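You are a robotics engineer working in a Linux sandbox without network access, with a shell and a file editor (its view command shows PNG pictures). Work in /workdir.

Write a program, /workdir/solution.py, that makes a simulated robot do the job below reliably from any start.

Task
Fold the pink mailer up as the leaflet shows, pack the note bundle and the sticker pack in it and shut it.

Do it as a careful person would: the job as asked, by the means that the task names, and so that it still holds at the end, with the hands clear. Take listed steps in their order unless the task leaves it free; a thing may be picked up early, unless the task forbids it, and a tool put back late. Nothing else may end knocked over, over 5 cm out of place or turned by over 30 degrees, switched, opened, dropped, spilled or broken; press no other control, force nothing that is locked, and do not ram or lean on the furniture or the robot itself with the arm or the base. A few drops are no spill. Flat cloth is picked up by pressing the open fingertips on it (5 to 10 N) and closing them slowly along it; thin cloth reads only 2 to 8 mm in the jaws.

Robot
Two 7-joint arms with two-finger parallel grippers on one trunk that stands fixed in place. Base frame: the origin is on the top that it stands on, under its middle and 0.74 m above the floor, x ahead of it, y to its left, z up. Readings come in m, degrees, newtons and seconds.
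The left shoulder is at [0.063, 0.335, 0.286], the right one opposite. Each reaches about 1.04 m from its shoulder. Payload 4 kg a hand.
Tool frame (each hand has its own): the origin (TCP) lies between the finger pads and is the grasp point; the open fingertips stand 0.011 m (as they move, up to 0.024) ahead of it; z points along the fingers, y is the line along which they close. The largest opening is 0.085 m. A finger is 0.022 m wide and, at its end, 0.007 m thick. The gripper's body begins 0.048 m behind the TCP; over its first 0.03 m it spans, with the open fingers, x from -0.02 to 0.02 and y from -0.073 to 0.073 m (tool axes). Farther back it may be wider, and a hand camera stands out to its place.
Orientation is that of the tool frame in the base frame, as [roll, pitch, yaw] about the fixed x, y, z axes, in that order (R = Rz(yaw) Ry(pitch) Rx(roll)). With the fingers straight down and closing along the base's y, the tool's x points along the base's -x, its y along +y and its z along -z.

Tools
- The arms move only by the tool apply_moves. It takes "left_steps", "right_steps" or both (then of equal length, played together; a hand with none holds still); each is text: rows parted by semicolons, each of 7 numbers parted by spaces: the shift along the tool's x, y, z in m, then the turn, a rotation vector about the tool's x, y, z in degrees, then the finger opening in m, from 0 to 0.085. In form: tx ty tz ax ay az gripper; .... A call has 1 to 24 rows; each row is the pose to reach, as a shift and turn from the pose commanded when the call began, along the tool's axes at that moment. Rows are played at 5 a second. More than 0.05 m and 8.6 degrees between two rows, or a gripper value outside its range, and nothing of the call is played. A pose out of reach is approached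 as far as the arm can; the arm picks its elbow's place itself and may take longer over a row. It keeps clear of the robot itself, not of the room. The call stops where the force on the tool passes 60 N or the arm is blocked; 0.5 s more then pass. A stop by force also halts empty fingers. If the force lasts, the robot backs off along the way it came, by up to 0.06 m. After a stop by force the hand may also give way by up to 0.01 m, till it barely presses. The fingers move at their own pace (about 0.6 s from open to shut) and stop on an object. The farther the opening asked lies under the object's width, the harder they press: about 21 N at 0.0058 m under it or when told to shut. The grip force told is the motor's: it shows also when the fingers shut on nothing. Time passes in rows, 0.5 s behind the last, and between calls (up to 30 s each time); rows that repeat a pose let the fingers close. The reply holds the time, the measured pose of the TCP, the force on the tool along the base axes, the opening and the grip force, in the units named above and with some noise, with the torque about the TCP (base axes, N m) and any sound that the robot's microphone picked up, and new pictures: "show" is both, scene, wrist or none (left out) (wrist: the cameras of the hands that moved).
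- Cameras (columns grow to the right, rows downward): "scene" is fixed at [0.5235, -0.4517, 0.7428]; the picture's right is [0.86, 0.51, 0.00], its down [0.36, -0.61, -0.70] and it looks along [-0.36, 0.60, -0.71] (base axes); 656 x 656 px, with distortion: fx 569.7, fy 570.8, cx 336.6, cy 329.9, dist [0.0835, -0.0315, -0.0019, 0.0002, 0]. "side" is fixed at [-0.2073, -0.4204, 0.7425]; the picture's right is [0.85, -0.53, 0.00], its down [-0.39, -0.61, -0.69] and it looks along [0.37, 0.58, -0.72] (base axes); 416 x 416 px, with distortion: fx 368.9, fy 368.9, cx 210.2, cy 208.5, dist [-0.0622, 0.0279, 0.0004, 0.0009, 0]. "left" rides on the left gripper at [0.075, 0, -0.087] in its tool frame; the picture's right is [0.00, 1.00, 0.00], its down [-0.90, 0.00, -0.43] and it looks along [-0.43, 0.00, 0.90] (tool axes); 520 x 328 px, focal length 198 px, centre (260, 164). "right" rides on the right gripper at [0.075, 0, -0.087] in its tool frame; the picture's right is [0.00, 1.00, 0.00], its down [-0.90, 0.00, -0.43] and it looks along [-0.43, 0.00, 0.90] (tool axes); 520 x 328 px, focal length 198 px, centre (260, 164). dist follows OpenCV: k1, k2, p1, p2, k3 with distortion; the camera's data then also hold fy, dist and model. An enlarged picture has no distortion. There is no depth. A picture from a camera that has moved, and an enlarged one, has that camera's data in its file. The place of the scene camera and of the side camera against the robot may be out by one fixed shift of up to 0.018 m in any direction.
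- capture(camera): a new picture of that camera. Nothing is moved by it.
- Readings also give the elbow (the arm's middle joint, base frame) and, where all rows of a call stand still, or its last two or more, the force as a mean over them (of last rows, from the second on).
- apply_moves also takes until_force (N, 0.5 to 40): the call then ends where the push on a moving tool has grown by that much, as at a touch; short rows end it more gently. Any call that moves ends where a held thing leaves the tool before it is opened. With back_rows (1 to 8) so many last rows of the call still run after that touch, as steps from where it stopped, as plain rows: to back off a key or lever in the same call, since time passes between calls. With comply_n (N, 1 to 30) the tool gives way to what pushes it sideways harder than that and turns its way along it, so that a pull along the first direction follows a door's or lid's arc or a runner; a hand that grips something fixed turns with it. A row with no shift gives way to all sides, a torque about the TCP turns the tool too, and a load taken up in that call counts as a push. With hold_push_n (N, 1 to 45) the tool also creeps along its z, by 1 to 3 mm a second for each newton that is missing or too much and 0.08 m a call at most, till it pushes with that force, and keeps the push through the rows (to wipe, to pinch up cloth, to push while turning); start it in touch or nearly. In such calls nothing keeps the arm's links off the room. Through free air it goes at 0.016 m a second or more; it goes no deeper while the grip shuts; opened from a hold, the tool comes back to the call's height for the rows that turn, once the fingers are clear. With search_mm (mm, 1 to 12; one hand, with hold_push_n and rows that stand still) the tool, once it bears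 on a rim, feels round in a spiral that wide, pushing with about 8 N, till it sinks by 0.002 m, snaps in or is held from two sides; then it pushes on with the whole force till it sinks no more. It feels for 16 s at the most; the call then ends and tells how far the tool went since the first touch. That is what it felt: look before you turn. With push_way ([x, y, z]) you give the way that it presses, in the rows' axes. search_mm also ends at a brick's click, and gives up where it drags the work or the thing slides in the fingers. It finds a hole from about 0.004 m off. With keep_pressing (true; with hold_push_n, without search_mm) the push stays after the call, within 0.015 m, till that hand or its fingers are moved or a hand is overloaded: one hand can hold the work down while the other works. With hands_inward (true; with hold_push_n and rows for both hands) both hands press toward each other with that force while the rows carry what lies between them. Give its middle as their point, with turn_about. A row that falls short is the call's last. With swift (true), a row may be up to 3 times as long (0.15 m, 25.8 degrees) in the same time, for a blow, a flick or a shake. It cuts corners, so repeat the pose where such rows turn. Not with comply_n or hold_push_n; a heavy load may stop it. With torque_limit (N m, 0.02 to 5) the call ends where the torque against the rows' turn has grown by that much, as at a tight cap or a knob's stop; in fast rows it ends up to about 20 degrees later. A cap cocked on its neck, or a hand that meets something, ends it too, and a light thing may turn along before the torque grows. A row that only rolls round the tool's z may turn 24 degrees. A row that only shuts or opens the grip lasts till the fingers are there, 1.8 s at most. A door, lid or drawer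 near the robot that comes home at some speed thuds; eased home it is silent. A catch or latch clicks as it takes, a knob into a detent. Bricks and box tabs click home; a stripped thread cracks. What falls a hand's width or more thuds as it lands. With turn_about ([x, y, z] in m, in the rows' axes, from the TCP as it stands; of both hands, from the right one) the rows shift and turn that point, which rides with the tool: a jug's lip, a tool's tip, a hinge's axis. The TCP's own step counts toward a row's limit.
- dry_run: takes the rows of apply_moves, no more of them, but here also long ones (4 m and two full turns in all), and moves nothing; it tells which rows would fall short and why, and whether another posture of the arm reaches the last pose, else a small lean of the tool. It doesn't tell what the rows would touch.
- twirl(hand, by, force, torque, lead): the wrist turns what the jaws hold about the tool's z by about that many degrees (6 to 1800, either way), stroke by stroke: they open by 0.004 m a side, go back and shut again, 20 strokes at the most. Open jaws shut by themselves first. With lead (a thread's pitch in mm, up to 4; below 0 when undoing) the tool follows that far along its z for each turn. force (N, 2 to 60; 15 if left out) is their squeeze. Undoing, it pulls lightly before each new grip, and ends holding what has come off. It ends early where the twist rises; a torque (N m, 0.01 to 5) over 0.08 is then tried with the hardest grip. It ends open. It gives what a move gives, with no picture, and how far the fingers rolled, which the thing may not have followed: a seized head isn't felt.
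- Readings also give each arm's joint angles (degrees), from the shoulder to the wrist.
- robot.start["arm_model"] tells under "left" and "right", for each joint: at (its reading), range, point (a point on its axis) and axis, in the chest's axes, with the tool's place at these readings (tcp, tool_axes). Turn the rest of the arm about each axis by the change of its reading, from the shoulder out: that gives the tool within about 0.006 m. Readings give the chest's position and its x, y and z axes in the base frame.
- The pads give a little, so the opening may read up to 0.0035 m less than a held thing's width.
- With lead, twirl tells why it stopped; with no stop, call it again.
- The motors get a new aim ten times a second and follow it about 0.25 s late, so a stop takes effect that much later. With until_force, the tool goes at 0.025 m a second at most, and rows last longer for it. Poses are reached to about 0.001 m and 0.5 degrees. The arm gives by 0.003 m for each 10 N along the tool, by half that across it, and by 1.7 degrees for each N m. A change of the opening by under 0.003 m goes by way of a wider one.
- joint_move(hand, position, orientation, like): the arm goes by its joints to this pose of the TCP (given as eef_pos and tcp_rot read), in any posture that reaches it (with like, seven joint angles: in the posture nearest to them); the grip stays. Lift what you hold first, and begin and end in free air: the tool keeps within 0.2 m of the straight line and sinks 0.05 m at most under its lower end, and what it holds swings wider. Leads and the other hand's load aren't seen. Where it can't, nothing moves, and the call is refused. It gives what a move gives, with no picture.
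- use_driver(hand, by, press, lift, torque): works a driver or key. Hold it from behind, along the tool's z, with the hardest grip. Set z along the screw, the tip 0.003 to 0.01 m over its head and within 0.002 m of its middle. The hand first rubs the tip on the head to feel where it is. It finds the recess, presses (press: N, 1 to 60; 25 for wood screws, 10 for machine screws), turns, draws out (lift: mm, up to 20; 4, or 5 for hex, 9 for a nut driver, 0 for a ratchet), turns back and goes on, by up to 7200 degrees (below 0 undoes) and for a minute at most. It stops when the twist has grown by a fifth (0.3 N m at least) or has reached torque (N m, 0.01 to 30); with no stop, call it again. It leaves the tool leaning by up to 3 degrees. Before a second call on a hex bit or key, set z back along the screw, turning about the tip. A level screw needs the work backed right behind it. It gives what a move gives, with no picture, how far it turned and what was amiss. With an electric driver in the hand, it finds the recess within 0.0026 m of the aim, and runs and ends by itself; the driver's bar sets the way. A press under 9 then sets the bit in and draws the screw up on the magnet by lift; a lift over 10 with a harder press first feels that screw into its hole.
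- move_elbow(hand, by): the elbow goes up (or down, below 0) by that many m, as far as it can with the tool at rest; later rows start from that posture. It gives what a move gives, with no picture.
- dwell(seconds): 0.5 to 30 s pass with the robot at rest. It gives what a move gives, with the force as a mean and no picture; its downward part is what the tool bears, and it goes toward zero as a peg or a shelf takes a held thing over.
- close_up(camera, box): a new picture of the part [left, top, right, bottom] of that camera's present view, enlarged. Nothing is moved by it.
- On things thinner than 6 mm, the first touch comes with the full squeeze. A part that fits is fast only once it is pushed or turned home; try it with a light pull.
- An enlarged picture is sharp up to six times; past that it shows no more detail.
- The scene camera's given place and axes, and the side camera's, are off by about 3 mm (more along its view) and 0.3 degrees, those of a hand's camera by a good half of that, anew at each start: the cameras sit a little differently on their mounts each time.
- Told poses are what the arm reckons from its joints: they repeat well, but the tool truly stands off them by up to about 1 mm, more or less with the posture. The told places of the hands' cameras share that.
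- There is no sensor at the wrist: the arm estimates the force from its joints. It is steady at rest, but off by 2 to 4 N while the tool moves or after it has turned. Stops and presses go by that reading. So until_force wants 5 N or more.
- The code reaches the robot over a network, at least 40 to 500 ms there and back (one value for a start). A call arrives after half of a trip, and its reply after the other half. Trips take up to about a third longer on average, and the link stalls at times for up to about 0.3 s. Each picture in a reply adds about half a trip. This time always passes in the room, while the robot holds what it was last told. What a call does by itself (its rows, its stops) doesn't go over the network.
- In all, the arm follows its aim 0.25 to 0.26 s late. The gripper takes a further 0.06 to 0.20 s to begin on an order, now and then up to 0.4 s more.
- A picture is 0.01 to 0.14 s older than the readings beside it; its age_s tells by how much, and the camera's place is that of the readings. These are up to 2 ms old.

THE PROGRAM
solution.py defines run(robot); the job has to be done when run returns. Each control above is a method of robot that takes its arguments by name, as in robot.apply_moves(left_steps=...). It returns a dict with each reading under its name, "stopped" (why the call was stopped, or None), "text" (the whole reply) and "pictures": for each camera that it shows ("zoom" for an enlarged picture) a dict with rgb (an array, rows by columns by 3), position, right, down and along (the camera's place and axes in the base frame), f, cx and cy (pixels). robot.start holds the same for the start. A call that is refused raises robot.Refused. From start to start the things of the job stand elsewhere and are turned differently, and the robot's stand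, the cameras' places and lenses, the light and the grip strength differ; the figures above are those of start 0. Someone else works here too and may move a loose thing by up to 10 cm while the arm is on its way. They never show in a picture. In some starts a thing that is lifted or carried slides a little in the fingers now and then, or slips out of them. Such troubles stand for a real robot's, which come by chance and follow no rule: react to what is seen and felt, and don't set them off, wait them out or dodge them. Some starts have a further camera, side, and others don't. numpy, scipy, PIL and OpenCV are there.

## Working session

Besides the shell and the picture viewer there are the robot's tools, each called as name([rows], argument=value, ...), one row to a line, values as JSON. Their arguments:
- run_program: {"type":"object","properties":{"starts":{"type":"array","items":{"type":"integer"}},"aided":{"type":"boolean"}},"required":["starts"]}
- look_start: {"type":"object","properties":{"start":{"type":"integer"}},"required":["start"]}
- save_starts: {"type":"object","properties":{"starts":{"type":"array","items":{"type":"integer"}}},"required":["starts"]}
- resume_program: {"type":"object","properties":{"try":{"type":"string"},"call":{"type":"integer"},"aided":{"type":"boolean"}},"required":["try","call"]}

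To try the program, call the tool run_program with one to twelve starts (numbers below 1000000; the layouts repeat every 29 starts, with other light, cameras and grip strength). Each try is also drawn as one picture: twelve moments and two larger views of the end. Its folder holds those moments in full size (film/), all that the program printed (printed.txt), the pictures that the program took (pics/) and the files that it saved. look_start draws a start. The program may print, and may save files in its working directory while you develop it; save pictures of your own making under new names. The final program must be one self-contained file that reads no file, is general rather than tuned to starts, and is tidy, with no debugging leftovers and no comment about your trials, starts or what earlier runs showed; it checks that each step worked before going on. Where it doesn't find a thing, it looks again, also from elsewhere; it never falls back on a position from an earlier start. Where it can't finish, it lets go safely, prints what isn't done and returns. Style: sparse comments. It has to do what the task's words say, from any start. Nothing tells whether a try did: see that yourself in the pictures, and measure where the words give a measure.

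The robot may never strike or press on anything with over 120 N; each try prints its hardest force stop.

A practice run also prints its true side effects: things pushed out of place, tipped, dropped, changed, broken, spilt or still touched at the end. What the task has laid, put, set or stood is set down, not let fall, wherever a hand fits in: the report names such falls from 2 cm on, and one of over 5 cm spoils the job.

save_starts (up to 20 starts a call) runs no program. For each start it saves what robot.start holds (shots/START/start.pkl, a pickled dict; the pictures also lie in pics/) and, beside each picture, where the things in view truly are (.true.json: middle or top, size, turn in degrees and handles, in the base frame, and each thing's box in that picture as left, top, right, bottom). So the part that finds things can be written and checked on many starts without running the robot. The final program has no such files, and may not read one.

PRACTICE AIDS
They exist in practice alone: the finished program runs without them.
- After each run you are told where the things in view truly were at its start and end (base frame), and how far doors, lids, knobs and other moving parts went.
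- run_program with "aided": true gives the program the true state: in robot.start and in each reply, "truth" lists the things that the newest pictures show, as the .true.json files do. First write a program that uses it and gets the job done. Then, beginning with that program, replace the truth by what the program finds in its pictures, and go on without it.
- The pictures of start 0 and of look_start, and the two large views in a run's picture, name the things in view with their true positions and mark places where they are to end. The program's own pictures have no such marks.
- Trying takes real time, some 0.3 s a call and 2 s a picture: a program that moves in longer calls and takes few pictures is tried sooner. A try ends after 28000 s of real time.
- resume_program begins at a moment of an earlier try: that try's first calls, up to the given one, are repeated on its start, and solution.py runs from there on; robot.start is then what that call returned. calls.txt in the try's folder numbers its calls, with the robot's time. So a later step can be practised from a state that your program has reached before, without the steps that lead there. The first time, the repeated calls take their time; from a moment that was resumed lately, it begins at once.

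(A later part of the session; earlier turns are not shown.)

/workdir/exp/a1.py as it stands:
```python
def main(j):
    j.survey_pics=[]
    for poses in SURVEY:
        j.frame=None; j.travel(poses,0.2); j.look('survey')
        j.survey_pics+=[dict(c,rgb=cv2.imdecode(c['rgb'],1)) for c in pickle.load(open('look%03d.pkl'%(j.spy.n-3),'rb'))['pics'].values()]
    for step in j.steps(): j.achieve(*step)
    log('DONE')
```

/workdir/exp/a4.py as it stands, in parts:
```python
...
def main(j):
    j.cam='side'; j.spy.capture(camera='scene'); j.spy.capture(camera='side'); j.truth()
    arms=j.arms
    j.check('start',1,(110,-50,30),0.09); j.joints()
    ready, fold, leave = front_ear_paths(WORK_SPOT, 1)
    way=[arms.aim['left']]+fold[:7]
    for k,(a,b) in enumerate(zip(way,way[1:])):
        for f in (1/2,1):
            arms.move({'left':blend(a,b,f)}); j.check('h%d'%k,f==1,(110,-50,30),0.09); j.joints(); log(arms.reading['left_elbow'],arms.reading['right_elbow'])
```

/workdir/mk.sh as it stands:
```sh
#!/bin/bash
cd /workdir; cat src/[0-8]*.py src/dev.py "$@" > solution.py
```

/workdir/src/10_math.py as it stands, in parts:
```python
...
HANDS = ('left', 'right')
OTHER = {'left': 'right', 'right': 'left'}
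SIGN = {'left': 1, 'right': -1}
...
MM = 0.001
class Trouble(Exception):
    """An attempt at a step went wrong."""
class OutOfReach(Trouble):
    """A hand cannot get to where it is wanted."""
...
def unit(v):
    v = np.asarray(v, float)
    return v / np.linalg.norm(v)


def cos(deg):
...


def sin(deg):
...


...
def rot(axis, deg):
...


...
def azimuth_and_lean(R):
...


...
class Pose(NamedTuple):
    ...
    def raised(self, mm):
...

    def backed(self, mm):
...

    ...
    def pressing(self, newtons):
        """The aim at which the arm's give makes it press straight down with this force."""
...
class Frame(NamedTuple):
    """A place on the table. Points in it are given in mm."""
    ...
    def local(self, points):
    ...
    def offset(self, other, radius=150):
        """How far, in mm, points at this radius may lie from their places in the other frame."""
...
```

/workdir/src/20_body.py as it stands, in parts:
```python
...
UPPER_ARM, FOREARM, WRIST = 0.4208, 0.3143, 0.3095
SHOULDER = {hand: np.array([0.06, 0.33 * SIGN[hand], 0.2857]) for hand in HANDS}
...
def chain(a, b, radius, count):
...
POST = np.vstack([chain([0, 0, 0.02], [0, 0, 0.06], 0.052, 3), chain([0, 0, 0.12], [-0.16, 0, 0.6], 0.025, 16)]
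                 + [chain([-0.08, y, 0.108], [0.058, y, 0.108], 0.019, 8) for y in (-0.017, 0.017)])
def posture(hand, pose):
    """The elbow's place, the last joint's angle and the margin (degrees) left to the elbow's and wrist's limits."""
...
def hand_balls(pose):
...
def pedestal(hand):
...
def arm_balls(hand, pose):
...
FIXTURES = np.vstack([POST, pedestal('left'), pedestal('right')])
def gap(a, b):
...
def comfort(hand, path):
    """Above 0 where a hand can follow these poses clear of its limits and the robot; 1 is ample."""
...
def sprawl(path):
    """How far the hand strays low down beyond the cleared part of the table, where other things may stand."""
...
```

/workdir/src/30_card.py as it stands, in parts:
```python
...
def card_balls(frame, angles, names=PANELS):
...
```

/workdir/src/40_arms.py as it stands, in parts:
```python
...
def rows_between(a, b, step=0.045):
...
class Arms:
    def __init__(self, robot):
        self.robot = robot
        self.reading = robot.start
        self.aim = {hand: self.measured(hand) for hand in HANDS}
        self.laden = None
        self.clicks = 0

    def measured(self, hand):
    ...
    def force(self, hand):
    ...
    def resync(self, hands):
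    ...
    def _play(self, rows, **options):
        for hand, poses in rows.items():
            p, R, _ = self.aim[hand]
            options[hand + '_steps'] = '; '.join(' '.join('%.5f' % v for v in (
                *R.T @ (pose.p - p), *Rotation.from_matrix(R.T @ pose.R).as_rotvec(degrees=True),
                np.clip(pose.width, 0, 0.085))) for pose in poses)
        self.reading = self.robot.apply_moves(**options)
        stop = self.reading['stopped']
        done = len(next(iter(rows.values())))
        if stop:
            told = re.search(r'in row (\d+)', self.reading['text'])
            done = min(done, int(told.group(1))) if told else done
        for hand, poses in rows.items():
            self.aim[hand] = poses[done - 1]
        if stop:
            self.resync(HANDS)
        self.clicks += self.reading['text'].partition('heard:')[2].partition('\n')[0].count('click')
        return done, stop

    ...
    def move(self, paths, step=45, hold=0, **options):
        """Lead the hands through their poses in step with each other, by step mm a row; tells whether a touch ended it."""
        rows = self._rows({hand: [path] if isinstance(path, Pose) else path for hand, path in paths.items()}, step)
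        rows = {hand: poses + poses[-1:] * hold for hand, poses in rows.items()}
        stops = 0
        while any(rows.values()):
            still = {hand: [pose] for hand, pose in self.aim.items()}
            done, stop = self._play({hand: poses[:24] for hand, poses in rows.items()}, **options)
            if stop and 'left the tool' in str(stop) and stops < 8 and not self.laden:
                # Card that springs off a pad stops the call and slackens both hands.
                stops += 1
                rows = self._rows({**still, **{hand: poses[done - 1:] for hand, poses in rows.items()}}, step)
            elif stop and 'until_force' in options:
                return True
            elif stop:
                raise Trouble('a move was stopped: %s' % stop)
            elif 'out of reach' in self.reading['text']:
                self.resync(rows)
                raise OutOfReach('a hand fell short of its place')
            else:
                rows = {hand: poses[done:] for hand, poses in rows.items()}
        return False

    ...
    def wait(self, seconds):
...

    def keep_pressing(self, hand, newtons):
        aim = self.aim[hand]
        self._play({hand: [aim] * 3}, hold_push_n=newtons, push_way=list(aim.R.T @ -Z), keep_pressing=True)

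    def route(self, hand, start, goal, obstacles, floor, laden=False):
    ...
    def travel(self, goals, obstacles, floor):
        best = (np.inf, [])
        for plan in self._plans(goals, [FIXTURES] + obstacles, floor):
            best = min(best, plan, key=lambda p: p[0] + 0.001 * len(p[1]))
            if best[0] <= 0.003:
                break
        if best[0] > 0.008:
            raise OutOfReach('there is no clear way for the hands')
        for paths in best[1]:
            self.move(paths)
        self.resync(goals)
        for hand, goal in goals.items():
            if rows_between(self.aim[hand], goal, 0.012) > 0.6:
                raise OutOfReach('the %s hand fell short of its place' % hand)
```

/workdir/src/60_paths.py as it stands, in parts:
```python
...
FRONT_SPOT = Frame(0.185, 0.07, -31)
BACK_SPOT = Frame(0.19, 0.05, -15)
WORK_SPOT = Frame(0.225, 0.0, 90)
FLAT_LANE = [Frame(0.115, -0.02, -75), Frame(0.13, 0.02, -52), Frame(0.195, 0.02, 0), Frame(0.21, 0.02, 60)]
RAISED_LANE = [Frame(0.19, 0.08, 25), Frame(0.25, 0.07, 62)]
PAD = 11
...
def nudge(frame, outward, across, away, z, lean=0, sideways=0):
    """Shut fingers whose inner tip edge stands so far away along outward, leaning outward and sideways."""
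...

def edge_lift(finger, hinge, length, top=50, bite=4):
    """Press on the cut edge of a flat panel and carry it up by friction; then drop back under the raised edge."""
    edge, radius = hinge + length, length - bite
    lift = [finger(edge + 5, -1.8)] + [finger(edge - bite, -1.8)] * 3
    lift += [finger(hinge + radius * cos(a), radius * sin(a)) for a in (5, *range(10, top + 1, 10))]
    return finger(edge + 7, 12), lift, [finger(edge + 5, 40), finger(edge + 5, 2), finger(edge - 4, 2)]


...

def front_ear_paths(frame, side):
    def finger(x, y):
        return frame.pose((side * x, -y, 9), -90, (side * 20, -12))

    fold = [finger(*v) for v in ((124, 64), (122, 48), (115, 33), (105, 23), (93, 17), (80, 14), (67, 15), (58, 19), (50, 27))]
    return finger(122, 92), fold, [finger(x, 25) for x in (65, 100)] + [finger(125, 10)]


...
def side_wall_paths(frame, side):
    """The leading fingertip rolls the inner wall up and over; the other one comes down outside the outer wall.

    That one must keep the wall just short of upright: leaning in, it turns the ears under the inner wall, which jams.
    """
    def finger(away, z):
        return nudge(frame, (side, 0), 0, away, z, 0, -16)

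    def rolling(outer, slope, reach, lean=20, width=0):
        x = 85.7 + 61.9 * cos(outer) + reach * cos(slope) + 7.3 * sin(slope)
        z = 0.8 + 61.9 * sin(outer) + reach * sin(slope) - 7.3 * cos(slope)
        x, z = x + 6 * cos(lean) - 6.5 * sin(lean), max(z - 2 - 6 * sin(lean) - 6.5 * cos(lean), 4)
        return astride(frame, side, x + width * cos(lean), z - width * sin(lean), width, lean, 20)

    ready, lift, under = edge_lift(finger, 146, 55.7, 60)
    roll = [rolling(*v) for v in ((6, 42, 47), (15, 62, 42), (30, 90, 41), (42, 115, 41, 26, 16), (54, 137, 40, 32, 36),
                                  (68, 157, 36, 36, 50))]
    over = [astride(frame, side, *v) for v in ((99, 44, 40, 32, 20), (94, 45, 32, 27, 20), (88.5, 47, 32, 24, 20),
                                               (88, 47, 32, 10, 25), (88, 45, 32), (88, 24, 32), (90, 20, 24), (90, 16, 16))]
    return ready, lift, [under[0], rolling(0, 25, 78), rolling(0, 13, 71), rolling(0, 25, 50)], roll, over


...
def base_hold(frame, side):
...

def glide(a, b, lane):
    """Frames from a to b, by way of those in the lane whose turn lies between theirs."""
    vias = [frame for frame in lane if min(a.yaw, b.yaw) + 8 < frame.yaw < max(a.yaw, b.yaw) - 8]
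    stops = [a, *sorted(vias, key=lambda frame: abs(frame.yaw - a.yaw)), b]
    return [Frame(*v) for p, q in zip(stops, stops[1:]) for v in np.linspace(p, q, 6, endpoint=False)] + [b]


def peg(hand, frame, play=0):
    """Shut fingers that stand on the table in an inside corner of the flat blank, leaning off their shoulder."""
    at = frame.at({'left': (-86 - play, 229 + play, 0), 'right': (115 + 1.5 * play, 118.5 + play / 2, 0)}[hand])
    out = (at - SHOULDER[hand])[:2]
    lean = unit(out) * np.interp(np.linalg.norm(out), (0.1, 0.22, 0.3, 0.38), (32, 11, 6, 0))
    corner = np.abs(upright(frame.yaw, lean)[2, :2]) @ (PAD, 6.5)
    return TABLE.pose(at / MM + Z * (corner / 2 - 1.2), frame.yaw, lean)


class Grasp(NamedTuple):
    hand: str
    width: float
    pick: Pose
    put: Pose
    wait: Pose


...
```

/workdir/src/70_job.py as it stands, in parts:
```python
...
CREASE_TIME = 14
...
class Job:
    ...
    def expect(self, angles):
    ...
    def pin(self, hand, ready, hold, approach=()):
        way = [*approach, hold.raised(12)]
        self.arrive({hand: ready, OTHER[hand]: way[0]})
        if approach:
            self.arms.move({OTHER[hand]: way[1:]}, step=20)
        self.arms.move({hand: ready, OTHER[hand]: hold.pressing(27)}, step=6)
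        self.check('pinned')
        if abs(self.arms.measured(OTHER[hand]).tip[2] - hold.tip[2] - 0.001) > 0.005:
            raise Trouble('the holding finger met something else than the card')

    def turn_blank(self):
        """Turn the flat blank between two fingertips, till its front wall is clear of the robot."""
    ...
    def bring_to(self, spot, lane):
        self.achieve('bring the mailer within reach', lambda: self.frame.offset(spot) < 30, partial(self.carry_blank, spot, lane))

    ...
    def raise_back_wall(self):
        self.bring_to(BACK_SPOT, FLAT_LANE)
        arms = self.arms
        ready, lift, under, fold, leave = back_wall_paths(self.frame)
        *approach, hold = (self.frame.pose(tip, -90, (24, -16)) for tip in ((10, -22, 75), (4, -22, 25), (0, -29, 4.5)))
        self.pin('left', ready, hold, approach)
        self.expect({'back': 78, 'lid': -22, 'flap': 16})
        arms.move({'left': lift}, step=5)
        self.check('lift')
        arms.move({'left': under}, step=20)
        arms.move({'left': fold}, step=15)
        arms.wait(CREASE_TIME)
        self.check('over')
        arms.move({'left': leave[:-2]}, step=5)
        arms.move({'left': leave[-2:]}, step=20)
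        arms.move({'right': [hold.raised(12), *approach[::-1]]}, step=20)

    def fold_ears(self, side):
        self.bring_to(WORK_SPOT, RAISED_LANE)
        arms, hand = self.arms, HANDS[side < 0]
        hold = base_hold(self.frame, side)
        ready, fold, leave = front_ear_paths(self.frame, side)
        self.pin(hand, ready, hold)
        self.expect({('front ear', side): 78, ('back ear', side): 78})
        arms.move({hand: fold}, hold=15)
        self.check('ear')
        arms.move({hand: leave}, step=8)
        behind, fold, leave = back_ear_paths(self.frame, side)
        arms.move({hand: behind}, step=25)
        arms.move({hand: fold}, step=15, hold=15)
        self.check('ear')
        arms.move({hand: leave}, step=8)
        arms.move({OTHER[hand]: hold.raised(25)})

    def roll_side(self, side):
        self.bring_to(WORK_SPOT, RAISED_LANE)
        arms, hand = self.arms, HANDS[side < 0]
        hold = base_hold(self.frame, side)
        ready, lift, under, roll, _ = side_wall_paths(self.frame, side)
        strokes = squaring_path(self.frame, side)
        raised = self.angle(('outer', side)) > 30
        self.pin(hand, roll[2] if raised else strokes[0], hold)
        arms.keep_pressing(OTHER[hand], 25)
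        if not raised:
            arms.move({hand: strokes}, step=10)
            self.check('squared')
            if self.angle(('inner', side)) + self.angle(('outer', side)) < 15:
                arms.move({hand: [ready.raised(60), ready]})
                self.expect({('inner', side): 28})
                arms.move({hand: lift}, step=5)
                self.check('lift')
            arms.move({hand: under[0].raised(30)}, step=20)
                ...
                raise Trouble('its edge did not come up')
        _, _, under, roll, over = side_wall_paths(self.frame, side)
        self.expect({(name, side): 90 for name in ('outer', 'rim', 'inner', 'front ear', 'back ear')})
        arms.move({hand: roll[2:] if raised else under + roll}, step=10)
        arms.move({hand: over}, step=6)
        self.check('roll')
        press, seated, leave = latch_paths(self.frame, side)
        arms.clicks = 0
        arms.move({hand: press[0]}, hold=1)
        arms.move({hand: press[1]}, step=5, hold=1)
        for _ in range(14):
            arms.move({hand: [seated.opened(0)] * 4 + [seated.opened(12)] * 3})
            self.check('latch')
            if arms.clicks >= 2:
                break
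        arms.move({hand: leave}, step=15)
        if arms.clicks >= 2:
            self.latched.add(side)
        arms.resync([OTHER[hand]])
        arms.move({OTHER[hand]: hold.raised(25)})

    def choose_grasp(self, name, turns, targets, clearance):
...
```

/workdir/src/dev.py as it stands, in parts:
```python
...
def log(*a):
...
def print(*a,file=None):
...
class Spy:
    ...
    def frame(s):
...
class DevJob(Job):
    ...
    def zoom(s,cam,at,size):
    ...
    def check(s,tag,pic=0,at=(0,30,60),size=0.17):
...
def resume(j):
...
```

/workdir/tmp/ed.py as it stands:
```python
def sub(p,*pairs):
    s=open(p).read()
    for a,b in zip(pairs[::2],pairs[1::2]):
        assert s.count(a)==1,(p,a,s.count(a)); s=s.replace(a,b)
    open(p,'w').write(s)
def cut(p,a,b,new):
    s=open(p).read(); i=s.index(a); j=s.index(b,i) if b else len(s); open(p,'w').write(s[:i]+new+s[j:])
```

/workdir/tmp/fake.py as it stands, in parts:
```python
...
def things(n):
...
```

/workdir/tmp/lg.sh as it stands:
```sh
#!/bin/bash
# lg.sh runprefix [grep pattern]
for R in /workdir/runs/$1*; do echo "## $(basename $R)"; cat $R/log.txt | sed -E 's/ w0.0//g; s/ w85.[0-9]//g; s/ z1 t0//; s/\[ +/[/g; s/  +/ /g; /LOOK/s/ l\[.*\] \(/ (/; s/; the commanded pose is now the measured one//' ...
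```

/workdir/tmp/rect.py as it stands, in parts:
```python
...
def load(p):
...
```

```bash
cd /workdir
python3 - <<'E'
exec(open('tmp/ed.py').read())
p='src/60_paths.py'
sub(p,'BACK_SPOT = Frame(0.19, 0.05, -15)','BACK_SPOT = Frame(0.196, 0.07, -15)','Frame(0.195, 0.02, 0), Frame(0.21, 0.02, 60)','Frame(0.205, 0.055, 0), Frame(0.21, 0.02, 60)','RAISED_LANE = [Frame(0.19, 0.08, 25)','RAISED_LANE = [Frame(0.2, 0.085, 25)')
cut(p,'def edge_lift','def front_ear_paths','''def edge_lift(finger, hinge, length, top=50):
    """Press on the cut edge of a flat panel and carry it up by friction; then drop back under the raised edge."""
    edge = hinge + length
    lift = [finger(edge + 5, -1.8)] + [finger(edge - 4, -1.8)] * 3
    for a in (5, *range(10, top + 1, 10)):
        radius = length - min(4 + a / 5, 8.5)
        lift.append(finger(hinge + radius * cos(a), radius * sin(a) - 1))
    return finger(edge + 7, 12), lift, [finger(edge + 5, 40), finger(edge + 5, 1.5), finger(edge - 4, 1.5)]


def front_wall_paths(frame, across, sideways):
    def finger(away, z, lean=0):
        return nudge(frame, (0, -1), across, away, z, lean, sideways)

    def at(a):
        radius = np.interp(a, (28, 68), (50, 42))
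        return finger(56 + radius * cos(a), radius * sin(a), min(30, a / 3))

    fold = [at(a) for a in range(28, 149, 10)]
    return (*edge_lift(finger, 56, 56.3), fold, [at(a) for a in (145, 130, 115, 105, 97, 90, 80, 70)] + [finger(85, 75, 20)])


def back_wall_paths(frame):
    """Raising the lid by its end gives the back wall enough of a set for the finger to get behind it."""
    def finger(away, z, lean=0):
        return nudge(frame, (0, 1), 0, away, z, lean, 8)

    def at(a, radius=42):
        return finger(57 + radius * cos(a), radius * sin(a), 35)

    ready, lift, under = edge_lift(finger, 222.4, 50)
    scoop = [finger(262, 12, 10), finger(256, 28, 22), finger(240, 55, 35), at(30, 162), *(at(a, 160) for a in range(40, 101, 10))]
    behind = [at(a, 160) for a in (85, 70, 55)] + [at(40, 140), at(30, 70)]
    fold = [at(a) for a in range(40, 141, 10)] + [finger(20, 19.5, 30)]
    return ready, lift, under + scoop, behind + fold, [at(a) for a in (138, 125, 110, 95, 80)] + [at(32, 86), at(28, 128)]


''')
cut(p,'def peg(','class Grasp','''def peg(hand, frame, play=0):
    """Shut fingers that stand on the table in an inside corner of the flat blank, leaning over it to spare the elbow."""
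    x, y = {'left': (-86 - play, 229 + play), 'right': (113 + 1.7 * play, 118 + play / 2)}[hand]
    for lean in range(0, 36):
        pose = frame.pose((x, y, PAD * sin(lean) - 1.5), 0, (SIGN[hand] * lean, 0))
        if np.linalg.norm(pose.backed(WRIST / MM).p - SHOULDER[hand]) > 0.285:
            break
    return pose


''')
sub(p,'''def glide''','''def ear_hold_path(frame, side):
    """A fingertip on the far back ear keeps the back wall upright, so that the near ear lies low under the fold."""
    return [frame.pose((-side * x, y, z), 90 + side * 90, (-side * 6, -12))
            for x, y, z in ((52, -3, 70), (84, 32, 70), (84, 32, 57), (84, 18, 47))]


def glide''')
p='src/70_job.py'
cut(p,'        ready, lift, under, fold, leave = back_wall_paths','    def fold_ears','''        ready, lift, scoop, fold, leave = back_wall_paths(self.frame)
        *approach, hold = (self.frame.pose(tip, -90, (24, -16)) for tip in ((10, -14, 80), (2, -12, 20), (0, -29, 4.5)))
        self.pin('left', ready, hold, approach)
        self.expect({'back': 82, 'lid': -22, 'flap': 16, 'front': 82})
        arms.move({'left': lift}, step=5)
        self.check('lift')
        arms.move({'left': scoop}, step=20, hold=15)
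        self.check('scoop')
        arms.move({'left': fold[:5]}, step=15)
        self.check('behind')
        arms.move({'left': fold[5:]}, step=15)
        arms.wait(CREASE_TIME)
        self.check('over')
        arms.move({'left': leave[:-2]}, step=5)
        arms.move({'left': leave[-2:]}, step=20)
        arms.move({'right': [hold.raised(12), *approach[::-1]]}, step=20)

''')
sub(p,"        arms.keep_pressing(OTHER[hand], 25)\n","","""            raise Trouble('the holding finger met something else than the card')
""","""            raise Trouble('the holding finger met something else than the card')
        self.arms.anchor(OTHER[hand], 27)
""","""        arms.move({hand: press[0]}, hold=1)
""","""        arms.move({hand: press[0]}, hold=1)
        if -side not in self.latched:
            arms.move({OTHER[hand]: ear_hold_path(self.frame, side)}, step=10)
            self.check('earhold')
""","""        arms.resync([OTHER[hand]])
        arms.move({OTHER[hand]: hold.raised(25)})
""","""        arms.move({OTHER[hand]: arms.aim[OTHER[hand]].raised(33)})
""")
p='src/40_arms.py'
sub(p,'''    def keep_pressing(self, hand, newtons):
        aim = self.aim[hand]
        self._play({hand: [aim] * 3}, hold_push_n=newtons, push_way=list(aim.R.T @ -Z), keep_pressing=True)
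''','''    def anchor(self, hand, newtons):
        """Keep a hand pressing down till it is next moved, also when the other one is stopped."""
        aim = self.aim[hand]
        self._play({hand: [aim] * 3}, hold_push_n=newtons, push_way=(aim.R.T @ -Z).tolist(), keep_pressing=True)
        self.anchored = {hand}
''','''        self.laden = None
''','''        self.laden = None
        self.anchored = set()
''','''        if stop:
            self.resync(HANDS)
''','''        self.anchored -= set(rows)
        if stop:
            self.resync(set(HANDS) - self.anchored)
''','''still = {hand: [pose] for hand, pose in self.aim.items()}''','''still = {hand: [pose] for hand, pose in self.aim.items() if hand not in self.anchored}''',
'''        best = (np.inf, [])
''','''        self.resync(goals)
        best = (np.inf, [])
''','''        self.resync(goals)
        for hand, goal in goals.items():
            if rows_between(self.aim[hand], goal, 0.012) > 0.6:
                raise OutOfReach('the %s hand fell short of its place' % hand)
''','''        self.resync(goals)
''')
E
cat > tmp/t3.py <<'E'
exec(open('/workdir/tmp/fake.py').read())
FOOT=chain([0,0,0.0],[0,0,0.07],0.05,12)
def g(frames,ang):
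    o=[]
    for f in frames:
        b=card_balls(f,ang); hi=b[b[:,2]>0.005]
        o.append((gap(hi,FOOT),gap(hi,POST[3:]),gap(b,np.vstack([pedestal(h) for h in HANDS]))+0.016,0.41-(b[:,0]-0.5*b[:,2]).max()))
    return np.round(np.min(o,0)*1e3).astype(int)
for n in range(29):
    T=things(n); f=Frame(*T['pink mailer']['centre'][:2],T['pink mailer']['yaw'])
    if f.yaw<0:
        fr=glide(f,FRONT_SPOT,FLAT_LANE); print(n,'pegs',g(fr,{}),[round(comfort(h,[peg(h,q) for q in fr]),2) for h in HANDS],round(min(gap(*[arm_balls(h,peg(h,q)) for h in HANDS]) for q in fr),3)); f=FRONT_SPOT
    print(n,g(glide(f,BACK_SPOT,FLAT_LANE),{'front':86}),end='; ')
print('\nraised',g(glide(BACK_SPOT,WORK_SPOT,RAISED_LANE),{'front':82,'back':80,'lid':-24,'flap':16}))
P=back_wall_paths(BACK_SPOT); hold=BACK_SPOT.pose((0,-29,4.5),-90,(24,-16))
for q in P[1:]: print(round(comfort('left',q),2),round(sprawl(q),3),round(min(gap(arm_balls('left',p),arm_balls('right',hold)) for p in q),3))
print(comfort('right',[hold]))
for s in (1,-1):
    h=HANDS[s<0]; P=side_wall_paths(WORK_SPOT,s); print([round(comfort(h,q),2) for q in P[1:]],comfort(OTHER[h],[base_hold(WORK_SPOT,s)]+ear_hold_path(WORK_SPOT,s)),sprawl(P[-1]))
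E
python3 tmp/t3.py
```

```text
0 [12 39 -7 -3]; 1 [12 39 -2 -3]; 2 [12 39 -2 -3]; 3 pegs [1000 1000   64    0] [np.float64(0.02), np.float64(0.05)] 0.015
3 [19 41 28  7]; 4 [12 39 -2 -3]; 5 [12 39 -2 -3]; 6 [12 39 -2 -3]; 7 [12 39 -2 -3]; 8 pegs [1000 1000   68    0] [np.float64(-0.01), np.float64(-0.17)] 0.015
8 [19 41 28  7]; 9 [ 12  39 -46   3]; 10 [12 39 -2 -3]; 11 pegs [1000 1000   51    4] [np.float64(-0.01), np.float64(-0.2)] 0.015
11 [19 41 28  7]; 12 [12 39 -2  0]; 13 pegs [1000 1000  -41    2] [np.float64(-0.01), np.float64(-0.3)] 0.005
13 [19 41 28  7]; 14 [12 39 -2 -3]; 15 [12 39 -2 -3]; 16 pegs [1000 1000  -24    5] [np.float64(-0.01), np.float64(-0.24)] 0.01
16 [19 41 28  7]; 17 [12 39  5  3]; 18 [ 12  39 -24  -3]; 19 [ 12  39 -21  -3]; 20 [12 39 -2 -3]; 21 [12 39 -7 -3]; 22 [12 39 -2 -3]; 23 [12 39 -2 -3]; 24 [12 39 -2 -3]; 25 [12 39 -2 -3]; 26 [ 12  39 -32  -3]; 27 [12 39 -5  3]; 28 [12 39 -2 -3]; 
raised [12  9 79  3]
0.17 0.055 0.207
0.2 0.074 0.061
-0.14 0.0 0.045
-0.14 0.005 0.053
1.0
[np.float64(0.77), np.float64(-0.05), np.float64(0.03), np.float64(0.28)] 0.8124091768783837 0.018062497875623848
[np.float64(0.77), np.float64(-0.05), np.float64(0.03), np.float64(0.28)] 0.8124091764075199 0.018062497875623792
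```

```bash
cd /workdir && cat >> tmp/fake.py <<'E'
def det(h,path):
    o=[]
    for p in path:
        e,r,m=posture(h,p); w=p.p-WRIST*p.R[:,2]; fore=unit(w-e); o.append((np.degrees(np.arccos(fore@unit(e-SHOULDER[h]))),np.degrees(np.arccos(fore@p.R[:,2])),abs(r),gap(hand_balls(p),FIXTURES)*1e3))
    o=np.array(o); return 'bend<%.0f flex %.0f..%.0f roll<%.0f room %.0f'%(o[:,0].max(),o[:,1].min(),o[:,1].max(),o[:,2].max(),o[:,3].min())
E
cat > tmp/t4.py <<'E'
exec(open('/workdir/tmp/fake.py').read())
for n in (3,13):
    T=things(n); f=Frame(*T['pink mailer']['centre'][:2],T['pink mailer']['yaw']); fr=glide(f,FRONT_SPOT,FLAT_LANE)
    for h in HANDS: print(n,h,det(h,[peg(h,q) for q in fr]),[int(np.hypot(*azimuth_and_lean(peg(h,q).R)[1])) for q in fr[::2]])
for q in back_wall_paths(BACK_SPOT)[1:]: print(det('left',q))
for q in side_wall_paths(WORK_SPOT,1)[1:]: print(det('left',q))
E
python3 tmp/t4.py; python3 -c "
import pickle; s=pickle.load(open('/workdir/shots/0/start.pkl','rb')); m=s['arm_model']['left']; print([j['range'] for j in m['joints']] if 'joints' in m else m.keys())"
```

```text
3 left bend<137 flex 12..29 roll<42 room 96 [0, 0, 1, 11, 14, 18, 21]
3 right bend<135 flex 12..42 roll<126 room 154 [0, 0, 0, 0, 0, 0, 0]
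13 left bend<137 flex 12..42 roll<47 room 96 [0, 0, 0, 0, 0, 4, 11, 14, 18, 21]
13 right bend<137 flex 11..42 roll<176 room 84 [26, 17, 6, 0, 0, 0, 0, 0, 0, 0]
bend<142 flex 13..21 roll<84 room 91
bend<142 flex 14..56 roll<84 room 84
bend<145 flex 31..56 roll<46 room 84
bend<145 flex 35..43 roll<23 room 84
bend<138 flex 23..34 roll<107 room 102
bend<144 flex 26..33 roll<103 room 66
bend<144 flex 30..40 roll<66 room 83
bend<142 flex 36..69 roll<54 room 119
dict_keys(['at', 'range', 'point', 'axis', 'slides', 'tcp', 'tool_axes'])
```

```bash
cd /workdir && python3 - <<'E'
exec(open('tmp/ed.py').read())
p='src/60_paths.py'
sub(p,'return nudge(frame, (0, 1), 0, away, z, lean, 8)','return nudge(frame, (0, 1), 0, away, z, lean, 10 + lean / 5)',
'width, lean, 20)','width, lean, 25)','(99, 44, 40, 32, 20), (94, 45, 32, 27, 20), (88.5, 47, 32, 24, 20)','(99, 44, 40, 32, 25), (94, 45, 32, 27, 25), (88.5, 47, 32, 24, 25)')
sub('src/70_job.py','self.frame.offset(spot) < 30','self.frame.offset(spot) < 16')
import pickle; s=pickle.load(open('/workdir/shots/0/start.pkl','rb')); print(s['arm_model']['left']['range'])
E
python3 tmp/t4.py | tail -8;  python3 tmp/t3.py | tail -7; ./mk.sh exp/a1.py
```

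```text
[[-175.0, 175.0], [-126.0, 126.0], [-175.0, 175.0], [2.0, 145.0], [-175.0, 175.0], [-117.0, 117.0], [-175.0, 175.0]]
bend<141 flex 17..24 roll<84 room 94
bend<140 flex 18..62 roll<84 room 98
bend<137 flex 35..62 roll<54 room 98
bend<136 flex 40..50 roll<36 room 98
bend<138 flex 23..34 roll<107 room 102
bend<140 flex 32..34 roll<103 room 76
bend<139 flex 35..44 roll<57 room 92
bend<137 flex 41..69 roll<47 room 120
0.43 0.054 0.206
0.45 0.074 0.06
0.88 0.0 0.039
0.95 0.001 0.053
1.0
[np.float64(0.77), np.float64(0.56), np.float64(0.63), np.float64(0.87)] 0.8124091768783837 0.018062497875623848
[np.float64(0.77), np.float64(0.56), np.float64(0.63), np.float64(0.87)] 0.8124091764075199 0.018062497875623792
```

```bash
cd /workdir && cat > tmp/t5.py <<'E'
exec(open('/workdir/tmp/fake.py').read())
def peg(hand, frame, az,play=0):
    x, y = {'left': (-86 - play, 229 + play), 'right': (113 + 1.7 * play, 118 + play / 2)}[hand]
    for lean in range(0, 36):
        pose = frame.pose((x, y, PAD * sin(lean) - 1.5), az, (SIGN[hand] * lean, 0))
        if np.linalg.norm(pose.backed(WRIST / MM).p - SHOULDER[hand]) > 0.27:
            break
    return pose
for n in (3,8,11,13,16):
    T=things(n); f=Frame(*T['pink mailer']['centre'][:2],T['pink mailer']['yaw']); fr=glide(f,FRONT_SPOT,FLAT_LANE)
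    print(n,[(h[0],az,int(max(abs(posture(h,peg(h,q,az))[1]) for q in fr))) for h in HANDS for az in (0,180)],[(a,b,int(1e3*min(gap(arm_balls('left',peg('left',q,a)),arm_balls('right',peg('right',q,b))) for q in fr))) for a in (0,180) for b in (0,180)])
E
python3 tmp/t5.py
```

```text
3 [('l', 0, 41), ('l', 180, 176), ('r', 0, 126), ('r', 180, 91)] [(0, 0, 23), (0, 180, 18), (180, 0, 23), (180, 180, 23)]
8 [('l', 0, 56), ('l', 180, 176), ('r', 0, 151), ('r', 180, 91)] [(0, 0, 23), (0, 180, 18), (180, 0, 23), (180, 180, 23)]
11 [('l', 0, 45), ('l', 180, 176), ('r', 0, 132), ('r', 180, 91)] [(0, 0, 23), (0, 180, 18), (180, 0, 23), (180, 180, 23)]
13 [('l', 0, 47), ('l', 180, 176), ('r', 0, 175), ('r', 180, 91)] [(0, 0, 9), (0, 180, 9), (180, 0, 9), (180, 180, 9)]
16 [('l', 0, 48), ('l', 180, 176), ('r', 0, 173), ('r', 180, 91)] [(0, 0, 17), (0, 180, 17), (180, 0, 17), (180, 180, 17)]
```

```bash
cd /workdir && python3 - <<'E'
exec(open('tmp/ed.py').read())
p='src/60_paths.py'
sub(p,'PAD * sin(lean) - 1.5), 0, (SIGN','PAD * sin(lean) - 1.5), 90 - 90 * SIGN[hand], (SIGN','> 0.285','> 0.27')
E
./mk.sh exp/a1.py
```

```text
(no output)
```

run_program(starts=[42,58,51], aided=true)

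```text
start 42: the program ran to its end; ended at 524 s after 229 calls; force stops 4, the hardest at 70 N; side effects: none; picture: runs/047_start42/film.png
truly, at the start (base frame, m): pink mailer middle [0.131, -0.135, 0.001], turned -101.0 degrees; note bundle middle [0.171, 0.278, 0.009], turned -125.0 degrees; pink mailer inside top [0.134, -0.136, 0.002], turned -101.0 degrees; sticker pack middle [0.217, -0.363, 0.009], turned 57.0 degrees; leaflet middle [0.515, -0.098, 0.133], turned -90.0 degrees; pink mailer left lid wing middle [0.316, -0.071, 0.001], turned to 0.0 degrees (shut 90.0, open 0.0); pink mailer tuck flap middle [0.374, -0.183, 0.001], turned to -0.0 degrees (shut 90.0, open 0.0); pink mailer lid middle [0.295, -0.168, 0.001], turned to -0.0 degrees (shut 90.0, open 0.0); pink mailer right lid wing middle [0.278, -0.265, 0.001], turned to 0.0 degrees (shut 90.0, open 0.0); pink mailer left back ear middle [0.233, -0.045, 0.001], turned to 0.0 degrees (shut 90.0, open 0.0)
truly, at the end (base frame, m): pink mailer middle [0.196, 0.066, 0.001], turned -15.0 degrees; note bundle middle [0.319, 0.401, 0.009], turned -60.0 degrees; pink mailer inside top [0.197, 0.069, 0.002], turned -15.0 degrees; sticker pack middle [0.217, -0.363, 0.009], turned 57.0 degrees; pink mailer tuck flap middle [0.207, 0.107, 0.133], turned to -64.1 degrees (shut 90.0, open 0.0); pink mailer right lid wing middle [0.308, 0.115, 0.078], turned to -33.6 degrees (shut 90.0, open 0.0); pink mailer lid middle [0.214, 0.133, 0.068], turned to 104.2 degrees (shut 90.0, open 0.0); pink mailer left lid wing middle [0.124, 0.165, 0.078], turned to -33.6 degrees (shut 90.0, open 0.0); pink mailer right back ear middle [0.321, 0.114, 0.014], turned to 0.2 degrees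 (shut 90.0, open 0.0); pink mailer back wall middle [0.217, 0.144, 0.014], turned to 27.7 degrees (shut 90.0, open 0.0); pink mailer right front ear middle [0.284, -0.021, 0.028], turned to -0.3 degrees (shut 90.0, open 0.0); pink mailer right outer wall middle [0.306, 0.036, 0.001], turned to 0.1 degrees (shut 90.0, open 0.0); pink mailer right wall top middle [0.336, 0.028, 0.001], turned to -0.0 degrees (shut 90.0, open 0.0); pink mailer front wall middle [0.18, 0.007, 0.029], turned to 81.1 degrees (shut 90.0, open 0.0); pink mailer left back ear middle [0.112, 0.171, 0.014], turned to 0.4 degrees (shut 90.0, open 0.0); pink mailer right inner wall middle [0.365, 0.02, 0.001], turned to -0.0 degrees (shut 90.0, open 0.0)
truly, parts that move: pink mailer left lid wing turns from 90 (shut) to 0 (open) degrees: 0 at the start, -64.6 to 0.3 on the way, -33.6 at the end; pink mailer tuck flap turns from 90 (shut) to 0 (open) degrees: -0 at the start, -94.9 to 45.5 on the way, -64.1 at the end; pink mailer lid turns from 90 (shut) to 0 (open) degrees: -0 at the start, -0.1 to 164.2 on the way, 104.2 at the end; pink mailer right lid wing turns from 90 (shut) to 0 (open) degrees: 0 at the start, -64.6 to 0.2 on the way, -33.6 at the end; pink mailer left back ear turns from 90 (shut) to 0 (open) degrees: 0 at the start, 0 to 0.4 on the way, 0.4 at the end; pink mailer back wall turns from 90 (shut) to 0 (open) degrees: -0 at the start, -0.1 to 93.4 on the way, 27.7 at the end; pink mailer right back ear turns from 90 (shut) to 0 (open) degrees: 0 at the start, 0 to 0.3 on the way, 0.2 at the end; pink mailer right outer wall turns from 90 (shut) to 0 (open) degrees: -0 at the start, -0 to 0.2 on the way, 0.1 at the end

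start 58: the program ran to its end; ended at 384 s after 169 calls; force stops 3, the hardest at 65 N; side effects: none; picture: runs/047_start58/film.png
truly, at the start (base frame, m): pink mailer middle [0.162, 0.111, 0.001], turned 115.0 degrees; note bundle middle [0.01, -0.187, 0.009], turned 61.0 degrees; pink mailer inside top [0.159, 0.109, 0.002], turned 115.0 degrees; sticker pack middle [0.242, 0.372, 0.009], turned 120.0 degrees; pink mailer left front ear middle [0.284, 0.049, 0.001], turned to -0.0 degrees (shut 90.0, open 0.0); pink mailer left wall top middle [0.225, -0.02, 0.001], turned to 0.0 degrees (shut 90.0, open 0.0); pink mailer left inner wall middle [0.238, -0.048, 0.001], turned to 0.0 degrees (shut 90.0, open 0.0); pink mailer left outer wall middle [0.211, 0.008, 0.001], turned to -0.0 degrees (shut 90.0, open 0.0); pink mailer front wall middle [0.238, 0.147, 0.001], turned to 0.0 degrees (shut 90.0, open 0.0); pink mailer left back ear middle [0.134, -0.022, 0.001], turned to 0.0 degrees (shut 90.0, open 0.0); pink mailer right front ear middle [0.191, 0.244, 0.001], turned to -0.0 degrees (shut 90.0, open 0.0); pink mailer back wall middle [0.086, 0.075, 0.001], turned to -0.0 degrees (shut 90.0, open 0.0)
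truly, at the end (base frame, m): pink mailer middle [0.197, 0.055, 0.001], turned -16.0 degrees; note bundle middle [0.01, -0.187, 0.009], turned 61.0 degrees; pink mailer inside top [0.198, 0.059, 0.002], turned -16.0 degrees; sticker pack middle [0.22, 0.401, 0.009], turned 120.0 degrees; pink mailer tuck flap middle [0.209, 0.097, 0.133], turned to -63.4 degrees (shut 90.0, open 0.0); pink mailer right lid wing middle [0.31, 0.104, 0.078], turned to -34.1 degrees (shut 90.0, open 0.0); pink mailer lid middle [0.216, 0.123, 0.068], turned to 104.1 degrees (shut 90.0, open 0.0); pink mailer left lid wing middle [0.127, 0.156, 0.078], turned to -34.1 degrees (shut 90.0, open 0.0); pink mailer back wall middle [0.219, 0.133, 0.014], turned to 27.5 degrees (shut 90.0, open 0.0); pink mailer right back ear middle [0.323, 0.102, 0.013], turned to 0.1 degrees (shut 90.0, open 0.0); pink mailer right front ear middle [0.283, -0.035, 0.027], turned to -6.6 degrees (shut 90.0, open 0.0); pink mailer right outer wall middle [0.307, 0.024, 0.001], turned to 0.1 degrees (shut 90.0, open 0.0); pink mailer front wall middle [0.18, -0.003, 0.029], turned to 81.1 degrees (shut 90.0, open 0.0); pink mailer right wall top middle [0.337, 0.015, 0.001], turned to -0.1 degrees (shut 90.0, open 0.0); pink mailer left back ear middle [0.115, 0.162, 0.014], turned to 0.5 degrees (shut 90.0, open 0.0); pink mailer right inner wall middle [0.366, 0.007, 0.001], turned to -0.0 degrees (shut 90.0, open 0.0)
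truly, parts that move: pink mailer left front ear turns from 90 (shut) to 0 (open) degrees: -0 at the start, -18.5 to -0 on the way, -6.6 at the end; pink mailer left wall top turns from 90 (shut) to 0 (open) degrees: 0 at the start, -0.2 to 0 on the way, -0.2 at the end; pink mailer left inner wall turns from 90 (shut) to 0 (open) degrees: 0 at the start, -0.1 to 0 on the way, -0.1 at the end; pink mailer left outer wall turns from 90 (shut) to 0 (open) degrees: -0 at the start, -0 to 0.8 on the way, 0.3 at the end; pink mailer front wall turns from 90 (shut) to 0 (open) degrees: 0 at the start, 0 to 145.7 on the way, 81.1 at the end; pink mailer left back ear turns from 90 (shut) to 0 (open) degrees: 0 at the start, 0 to 0.6 on the way, 0.5 at the end; pink mailer right front ear turns from 90 (shut) to 0 (open) degrees: -0 at the start, -18.5 to -0 on the way, -6.6 at the end; pink mailer back wall turns from 90 (shut) to 0 (open) degrees: -0 at the start, -0 to 93.4 on the way, 27.5 at the end

start 51: the program ran to its end; ended at 384 s after 148 calls; force stops 0; side effects: none; picture: runs/047_start51/film.png
truly, at the start (base frame, m): pink mailer middle [0.207, -0.016, 0.001], turned 104.0 degrees; note bundle middle [0.267, -0.304, 0.009], turned 13.0 degrees; pink mailer inside top [0.203, -0.017, 0.002], turned 104.0 degrees; sticker pack middle [0.04, 0.203, 0.009], turned -133.0 degrees; pink mailer front wall middle [0.288, 0.004, 0.001], turned to 0.0 degrees (shut 90.0, open 0.0); pink mailer right front ear middle [0.261, 0.109, 0.001], turned to -0.0 degrees (shut 90.0, open 0.0); pink mailer left front ear middle [0.313, -0.101, 0.001], turned to -0.0 degrees (shut 90.0, open 0.0); slotted wall middle [0.222, -0.545, 0.044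], turned 90.0 degrees; pink mailer left inner wall middle [0.249, -0.187, 0.001], turned to 0.0 degrees (shut 90.0, open 0.0); pink mailer left wall top middle [0.242, -0.157, 0.001], turned to 0.0 degrees (shut 90.0, open 0.0)
truly, at the end (base frame, m): pink mailer middle [0.19, 0.065, 0.001], turned -13.0 degrees; note bundle middle [0.267, -0.304, 0.009], turned 13.0 degrees; pink mailer inside top [0.191, 0.069, 0.002], turned -13.0 degrees; sticker pack middle [0.279, -0.399, 0.009], turned 0.0 degrees; pink mailer tuck flap middle [0.206, 0.134, 0.136], turned to -48.0 degrees (shut 90.0, open 0.0); pink mailer right lid wing middle [0.303, 0.14, 0.071], turned to -40.3 degrees (shut 90.0, open 0.0); pink mailer lid middle [0.209, 0.149, 0.063], turned to 103.5 degrees (shut 90.0, open 0.0); pink mailer right back ear middle [0.313, 0.121, 0.007], turned to 0.6 degrees (shut 90.0, open 0.0); pink mailer left lid wing middle [0.12, 0.181, 0.071], turned to -40.3 degrees (shut 90.0, open 0.0); pink mailer back wall middle [0.209, 0.146, 0.008], turned to 13.2 degrees (shut 90.0, open 0.0); pink mailer right front ear middle [0.281, -0.021, 0.027], turned to -7.3 degrees (shut 90.0, open 0.0); pink mailer right outer wall middle [0.301, 0.039, 0.001], turned to 0.1 degrees (shut 90.0, open 0.0); pink mailer right wall top middle [0.332, 0.032, 0.001], turned to -0.1 degrees (shut 90.0, open 0.0); pink mailer front wall middle [0.176, 0.005, 0.029], turned to 80.2 degrees (shut 90.0, open 0.0); pink mailer right inner wall middle [0.361, 0.026, 0.001], turned to -0.1 degrees (shut 90.0, open 0.0); pink mailer left back ear middle [0.103, 0.169, 0.007], turned to 0.6 degrees (shut 90.0, open 0.0)
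truly, parts that move: pink mailer front wall turns from 90 (shut) to 0 (open) degrees: 0 at the start, 0 to 146 on the way, 80.2 at the end; pink mailer right front ear turns from 90 (shut) to 0 (open) degrees: -0 at the start, -19.4 to -0 on the way, -7.3 at the end; pink mailer left front ear turns from 90 (shut) to 0 (open) degrees: -0 at the start, -19.4 to -0 on the way, -5.5 at the end; pink mailer left inner wall turns from 90 (shut) to 0 (open) degrees: 0 at the start, 0 to 0 on the way, 0 at the end; pink mailer left wall top turns from 90 (shut) to 0 (open) degrees: 0 at the start, 0 to 0 on the way, -0 at the end; pink mailer left outer wall turns from 90 (shut) to 0 (open) degrees: -0 at the start, -0 to 0.7 on the way, 0.2 at the end; pink mailer right inner wall turns from 90 (shut) to 0 (open) degrees: 0 at the start, -0.1 to 0 on the way, -0.1 at the end; pink mailer right wall top turns from 90 (shut) to 0 (open) degrees: 0 at the start, -0.1 to 0 on the way, -0.1 at the end
```

```bash
cd /workdir; W=200 tmp/lg.sh 047 'While|Stuck|DONE|Error|Reach|click|>>'
```

```text
## 047_start42
While trying to clear the note bundle out of the way: it has moved.
 >> 149 ['stopped in row 9 (left hand): the force on the tool passed its limit at 66 N (the readings are from after the stop)']
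While trying to raise the back wall: a move was stopped: stopped in row 9 (left hand): the force on the tool passed its limit at 66 N (the readings are from after the stop).
 >> 169 ['stopped in row 9 (left hand): the force on the tool passed its limit at 63 N (the readings are from after the stop)']
While trying to raise the back wall: a move was stopped: stopped in row 9 (left hand): the force on the tool passed its limit at 63 N (the readings are from after the stop).
 >> 189 ['stopped in row 9 (left hand): the force on the tool passed its limit at 70 N (the readings are from after the stop)']
While trying to raise the back wall: a move was stopped: stopped in row 9 (left hand): the force on the tool passed its limit at 70 N (the readings are from after the stop).
 >> 221 ['stopped in row 8 (left hand): the force on the tool passed its limit at 63 N (the readings are from after the stop)']
While trying to raise the back wall: a move was stopped: stopped in row 8 (left hand): the force on the tool passed its limit at 63 N (the readings are from after the stop).
 raise Stuck('could not ' + what)
<run_path>.Stuck: could not raise the back wall
## 047_start51
 >> 19 ["stopped in row 6 (right hand): the force on the tool changed by as much as was asked; the commanded pose now lies on the row's line, as far along as the tool got"]
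While trying to raise the back wall: the holding finger met something else than the card.
 raise Stuck('could not ' + what)
<run_path>.Stuck: could not raise the back wall
## 047_start58
 >> 121 ['stopped in row 9 (left hand): the force on the tool passed its limit at 64 N (the readings are from after the stop)']
While trying to raise the back wall: a move was stopped: stopped in row 9 (left hand): the force on the tool passed its limit at 64 N (the readings are from after the stop).
 >> 141 ['stopped in row 9 (left hand): the force on the tool passed its limit at 65 N (the readings are from after the stop)']
While trying to raise the back wall: a move was stopped: stopped in row 9 (left hand): the force on the tool passed its limit at 65 N (the readings are from after the stop).
 >> 161 ['stopped in row 9 (left hand): the force on the tool passed its limit at 60 N (the readings are from after the stop)']
While trying to raise the back wall: a move was stopped: stopped in row 9 (left hand): the force on the tool passed its limit at 60 N (the readings are from after the stop).
 raise Stuck('could not ' + what)
<run_path>.Stuck: could not raise the back wall
```

```bash
cd /workdir && for s in 42 51 58; do W=230 tmp/lg.sh 047_start$s '^[0-9]+ (turned|pinned|lift|scoop|behind|over)' | head -$([ $s = 51 ] && echo 10 || echo 10) | tail -n +2; done
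```

```text
43 turned t97 l[-144 236 3] F[4 -7 9] r[70 161 2] F[3 0 6] (185 38 -41.0) 
56 turned t121 l[-94 236 3] F[1 -5 6] r[103 122 2] F[3 -1 6] (193 60 -30.4) 
69 pinned t149 l[56 -130 14] F[0 -2 1] r[55 24 3] F[1 -2 22] (194 60 -30.1) 
71 lift t155 l[56 -101 37] F[0 -3 -2] r[55 23 3] F[2 -1 27] (196 63 -30.4) 
74 over t175 l[56 -33 19] F[2 -1 -1] r[55 23 3] F[2 -1 27] (196 63 -30.4) 
91 pinned t213 l[55 -131 13] F[0 -2 1] r[56 25 4] F[3 -5 24] (195 62 -30.5) 
93 lift t219 l[55 -106 40] F[-1 -11 5] r[56 24 3] F[3 -1 26] (196 64 -30.6) front=47
96 over t239 l[55 -34 20] F[1 -6 2] r[55 24 3] F[2 -1 26] (197 65 -30.5) front=143 fe-=-11 fe+=-11
123 pinned t282 l[1 290 13] F[-2 -3 2] r[0 -28 5] F[4 -2 18] (195 70 -14.8) front=82
31 pinned t67 l[25 -131 12] F[5 8 8] r[7 23 3] F[-4 0 27] (207 -16 104.0) 
33 lift t73 l[25 -107 41] F[9 -7 18] r[8 23 3] F[-3 2 26] (206 -16 104.0) front=46
36 over t94 l[25 -32 19] F[5 3 13] r[8 23 3] F[-3 3 26] (206 -16 104.0) front=146 fe-=-19 fe+=-19
62 pinned t142 l[-1 291 13] F[-6 3 7] r[0 -24 11] F[-2 -1 39] (195 68 -14.8) front=91 fe-=-7 fe+=-7
74 pinned t161 l[0 290 13] F[-7 1 6] r[-1 -29 5] F[1 -4 22] (191 65 -14.5) front=81 fe-=-7 fe+=-7
76 lift t166 l[0 271 36] F[-6 17 16] r[0 -24 5] F[2 -8 28] (189 59 -14.8) front=81 fe-=-5 fe+=-7 flap=44
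78 scoop t177 l[0 44 153] F[-7 2 7] r[0 -24 5] F[1 -5 26] (189 60 -14.8) back=74 front=81 fe-=-5 lid=36 fe+=-7 flap=19
79 behind t181 l[1 132 31] F[-6 5 10] r[0 -24 4] F[2 -6 28] (189 60 -14.8) front=81 fe-=-5 lid=90 fe+=-7 flap=-66
81 over t199 l[-1 35 19] F[-5 4 15] r[0 -23 4] F[2 -6 28] (189 60 -14.8) back=26 front=81 fe-=-5 w-=-72 lid=166 fe+=-7 w+=-72 flap=-78
30 pinned t58 l[-25 -131 14] F[3 -2 2] r[-8 24 2] F[-3 3 20] (162 111 115.3) 
32 lift t63 l[-25 -106 42] F[7 -18 15] r[-7 24 2] F[-4 5 29] (162 111 115.1) front=48
35 over t83 l[-25 -32 20] F[4 -4 5] r[-7 24 2] F[-4 3 28] (162 112 115.0) front=146 fe-=-18 fe+=-18
63 pinned t131 l[0 290 14] F[0 3 2] r[-1 -28 5] F[1 -3 20] (195 70 -14.9) front=81 fe-=-7 fe+=-7
65 lift t137 l[0 270 37] F[0 23 17] r[-1 -27 4] F[2 -7 27] (194 67 -15.4) front=81 fe-=-7 fe+=-7 flap=45
67 scoop t147 l[-1 42 154] F[-1 3 1] r[-1 -27 4] F[1 -5 27] (194 67 -15.2) back=93 front=81 fe-=-7 lid=9 fe+=-7 flap=20
68 behind t151 l[2 134 31] F[2 11 4] r[-1 -27 4] F[0 -6 27] (194 67 -15.5) front=81 fe-=-7 lid=73 fe+=-7 flap=-29
70 over t169 l[-1 33 20] F[0 6 14] r[-1 -26 4] F[0 -6 27] (194 67 -15.6) back=33 front=81 fe-=-7 w-=-59 lid=163 fe+=-7 w+=-59 flap=-80
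83 pinned t188 l[-1 290 13] F[-1 2 2] r[-1 -29 5] F[1 -2 20] (195 73 -12.8) back=20 front=81 fe-=-7 lid=102 fe+=-7 w+=-31 flap=-49
```

```bash
cd /workdir
python3 - <<'E'
exec(open('tmp/ed.py').read())
p='src/60_paths.py'
cut(p,'    edge = hinge + length','    return finger(edge + 7','''    edge, radius = hinge + length, length - 8
    lift = [finger(edge + 5, -1.5)] + [finger(hinge + radius, -1.5)] * 3
    lift += [finger(hinge + radius * cos(a), radius * sin(a) - 1) for a in (5, *range(10, top + 1, 10))]
''')
cut(p,'    scoop = [','    fold = [at(a) for a in range(40','''    scoop = [finger(262, 12, 10), finger(256, 28, 22), finger(240, 55, 35)]
    scoop += [at(a, np.interp(a, (30, 40, 100), (160, 153, 165))) for a in range(30, 101, 10)]
    # Back down along the same arc, or the hand would catch on the flap's edge.
    behind = [at(a, 165) for a in range(85, 9, -15)]
''')
sub('src/70_job.py','hold.pressing(27)','hold.pressing(30)','anchor(OTHER[hand], 27)','anchor(OTHER[hand], 38)','fold[:5]','fold[:7]','fold[5:]','fold[7:]','((10, -14, 80), (2, -12, 20), (0, -29, 4.5))','((10, -4, 80), (2, -4, 18), (0, -29, 4.5))')
E
cat > exp/a7.py <<'E'
N0=39
def main(j):
    resume(j); arms=j.arms
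    frames = glide(j.frame, FRONT_SPOT, FLAT_LANE)
    arms.move({hand: [peg(hand, j.frame, 7), peg(hand, j.frame)] for hand in HANDS}, step=6)
    for f in frames[:7]:
        arms.move({hand: peg(hand, f) for hand in HANDS}, step=12); g=j.spy.frame()
        log(np.round(f,3),*[(g.local(arms.measured(h).tip).round(1),np.round(azimuth_and_lean(rot(Z,-g.yaw)@arms.aim[h].R)[1]),np.round(arms.force(h)@rot(Z,g.yaw))) for h in HANDS])
        if f in frames[:2]: j.zoom('scene',g.at((105,118,0)),0.05);  j.zoom('right',g.at((105,118,0)),0.04)
E
./mk.sh exp/a7.py
```

```text
(no output)
```

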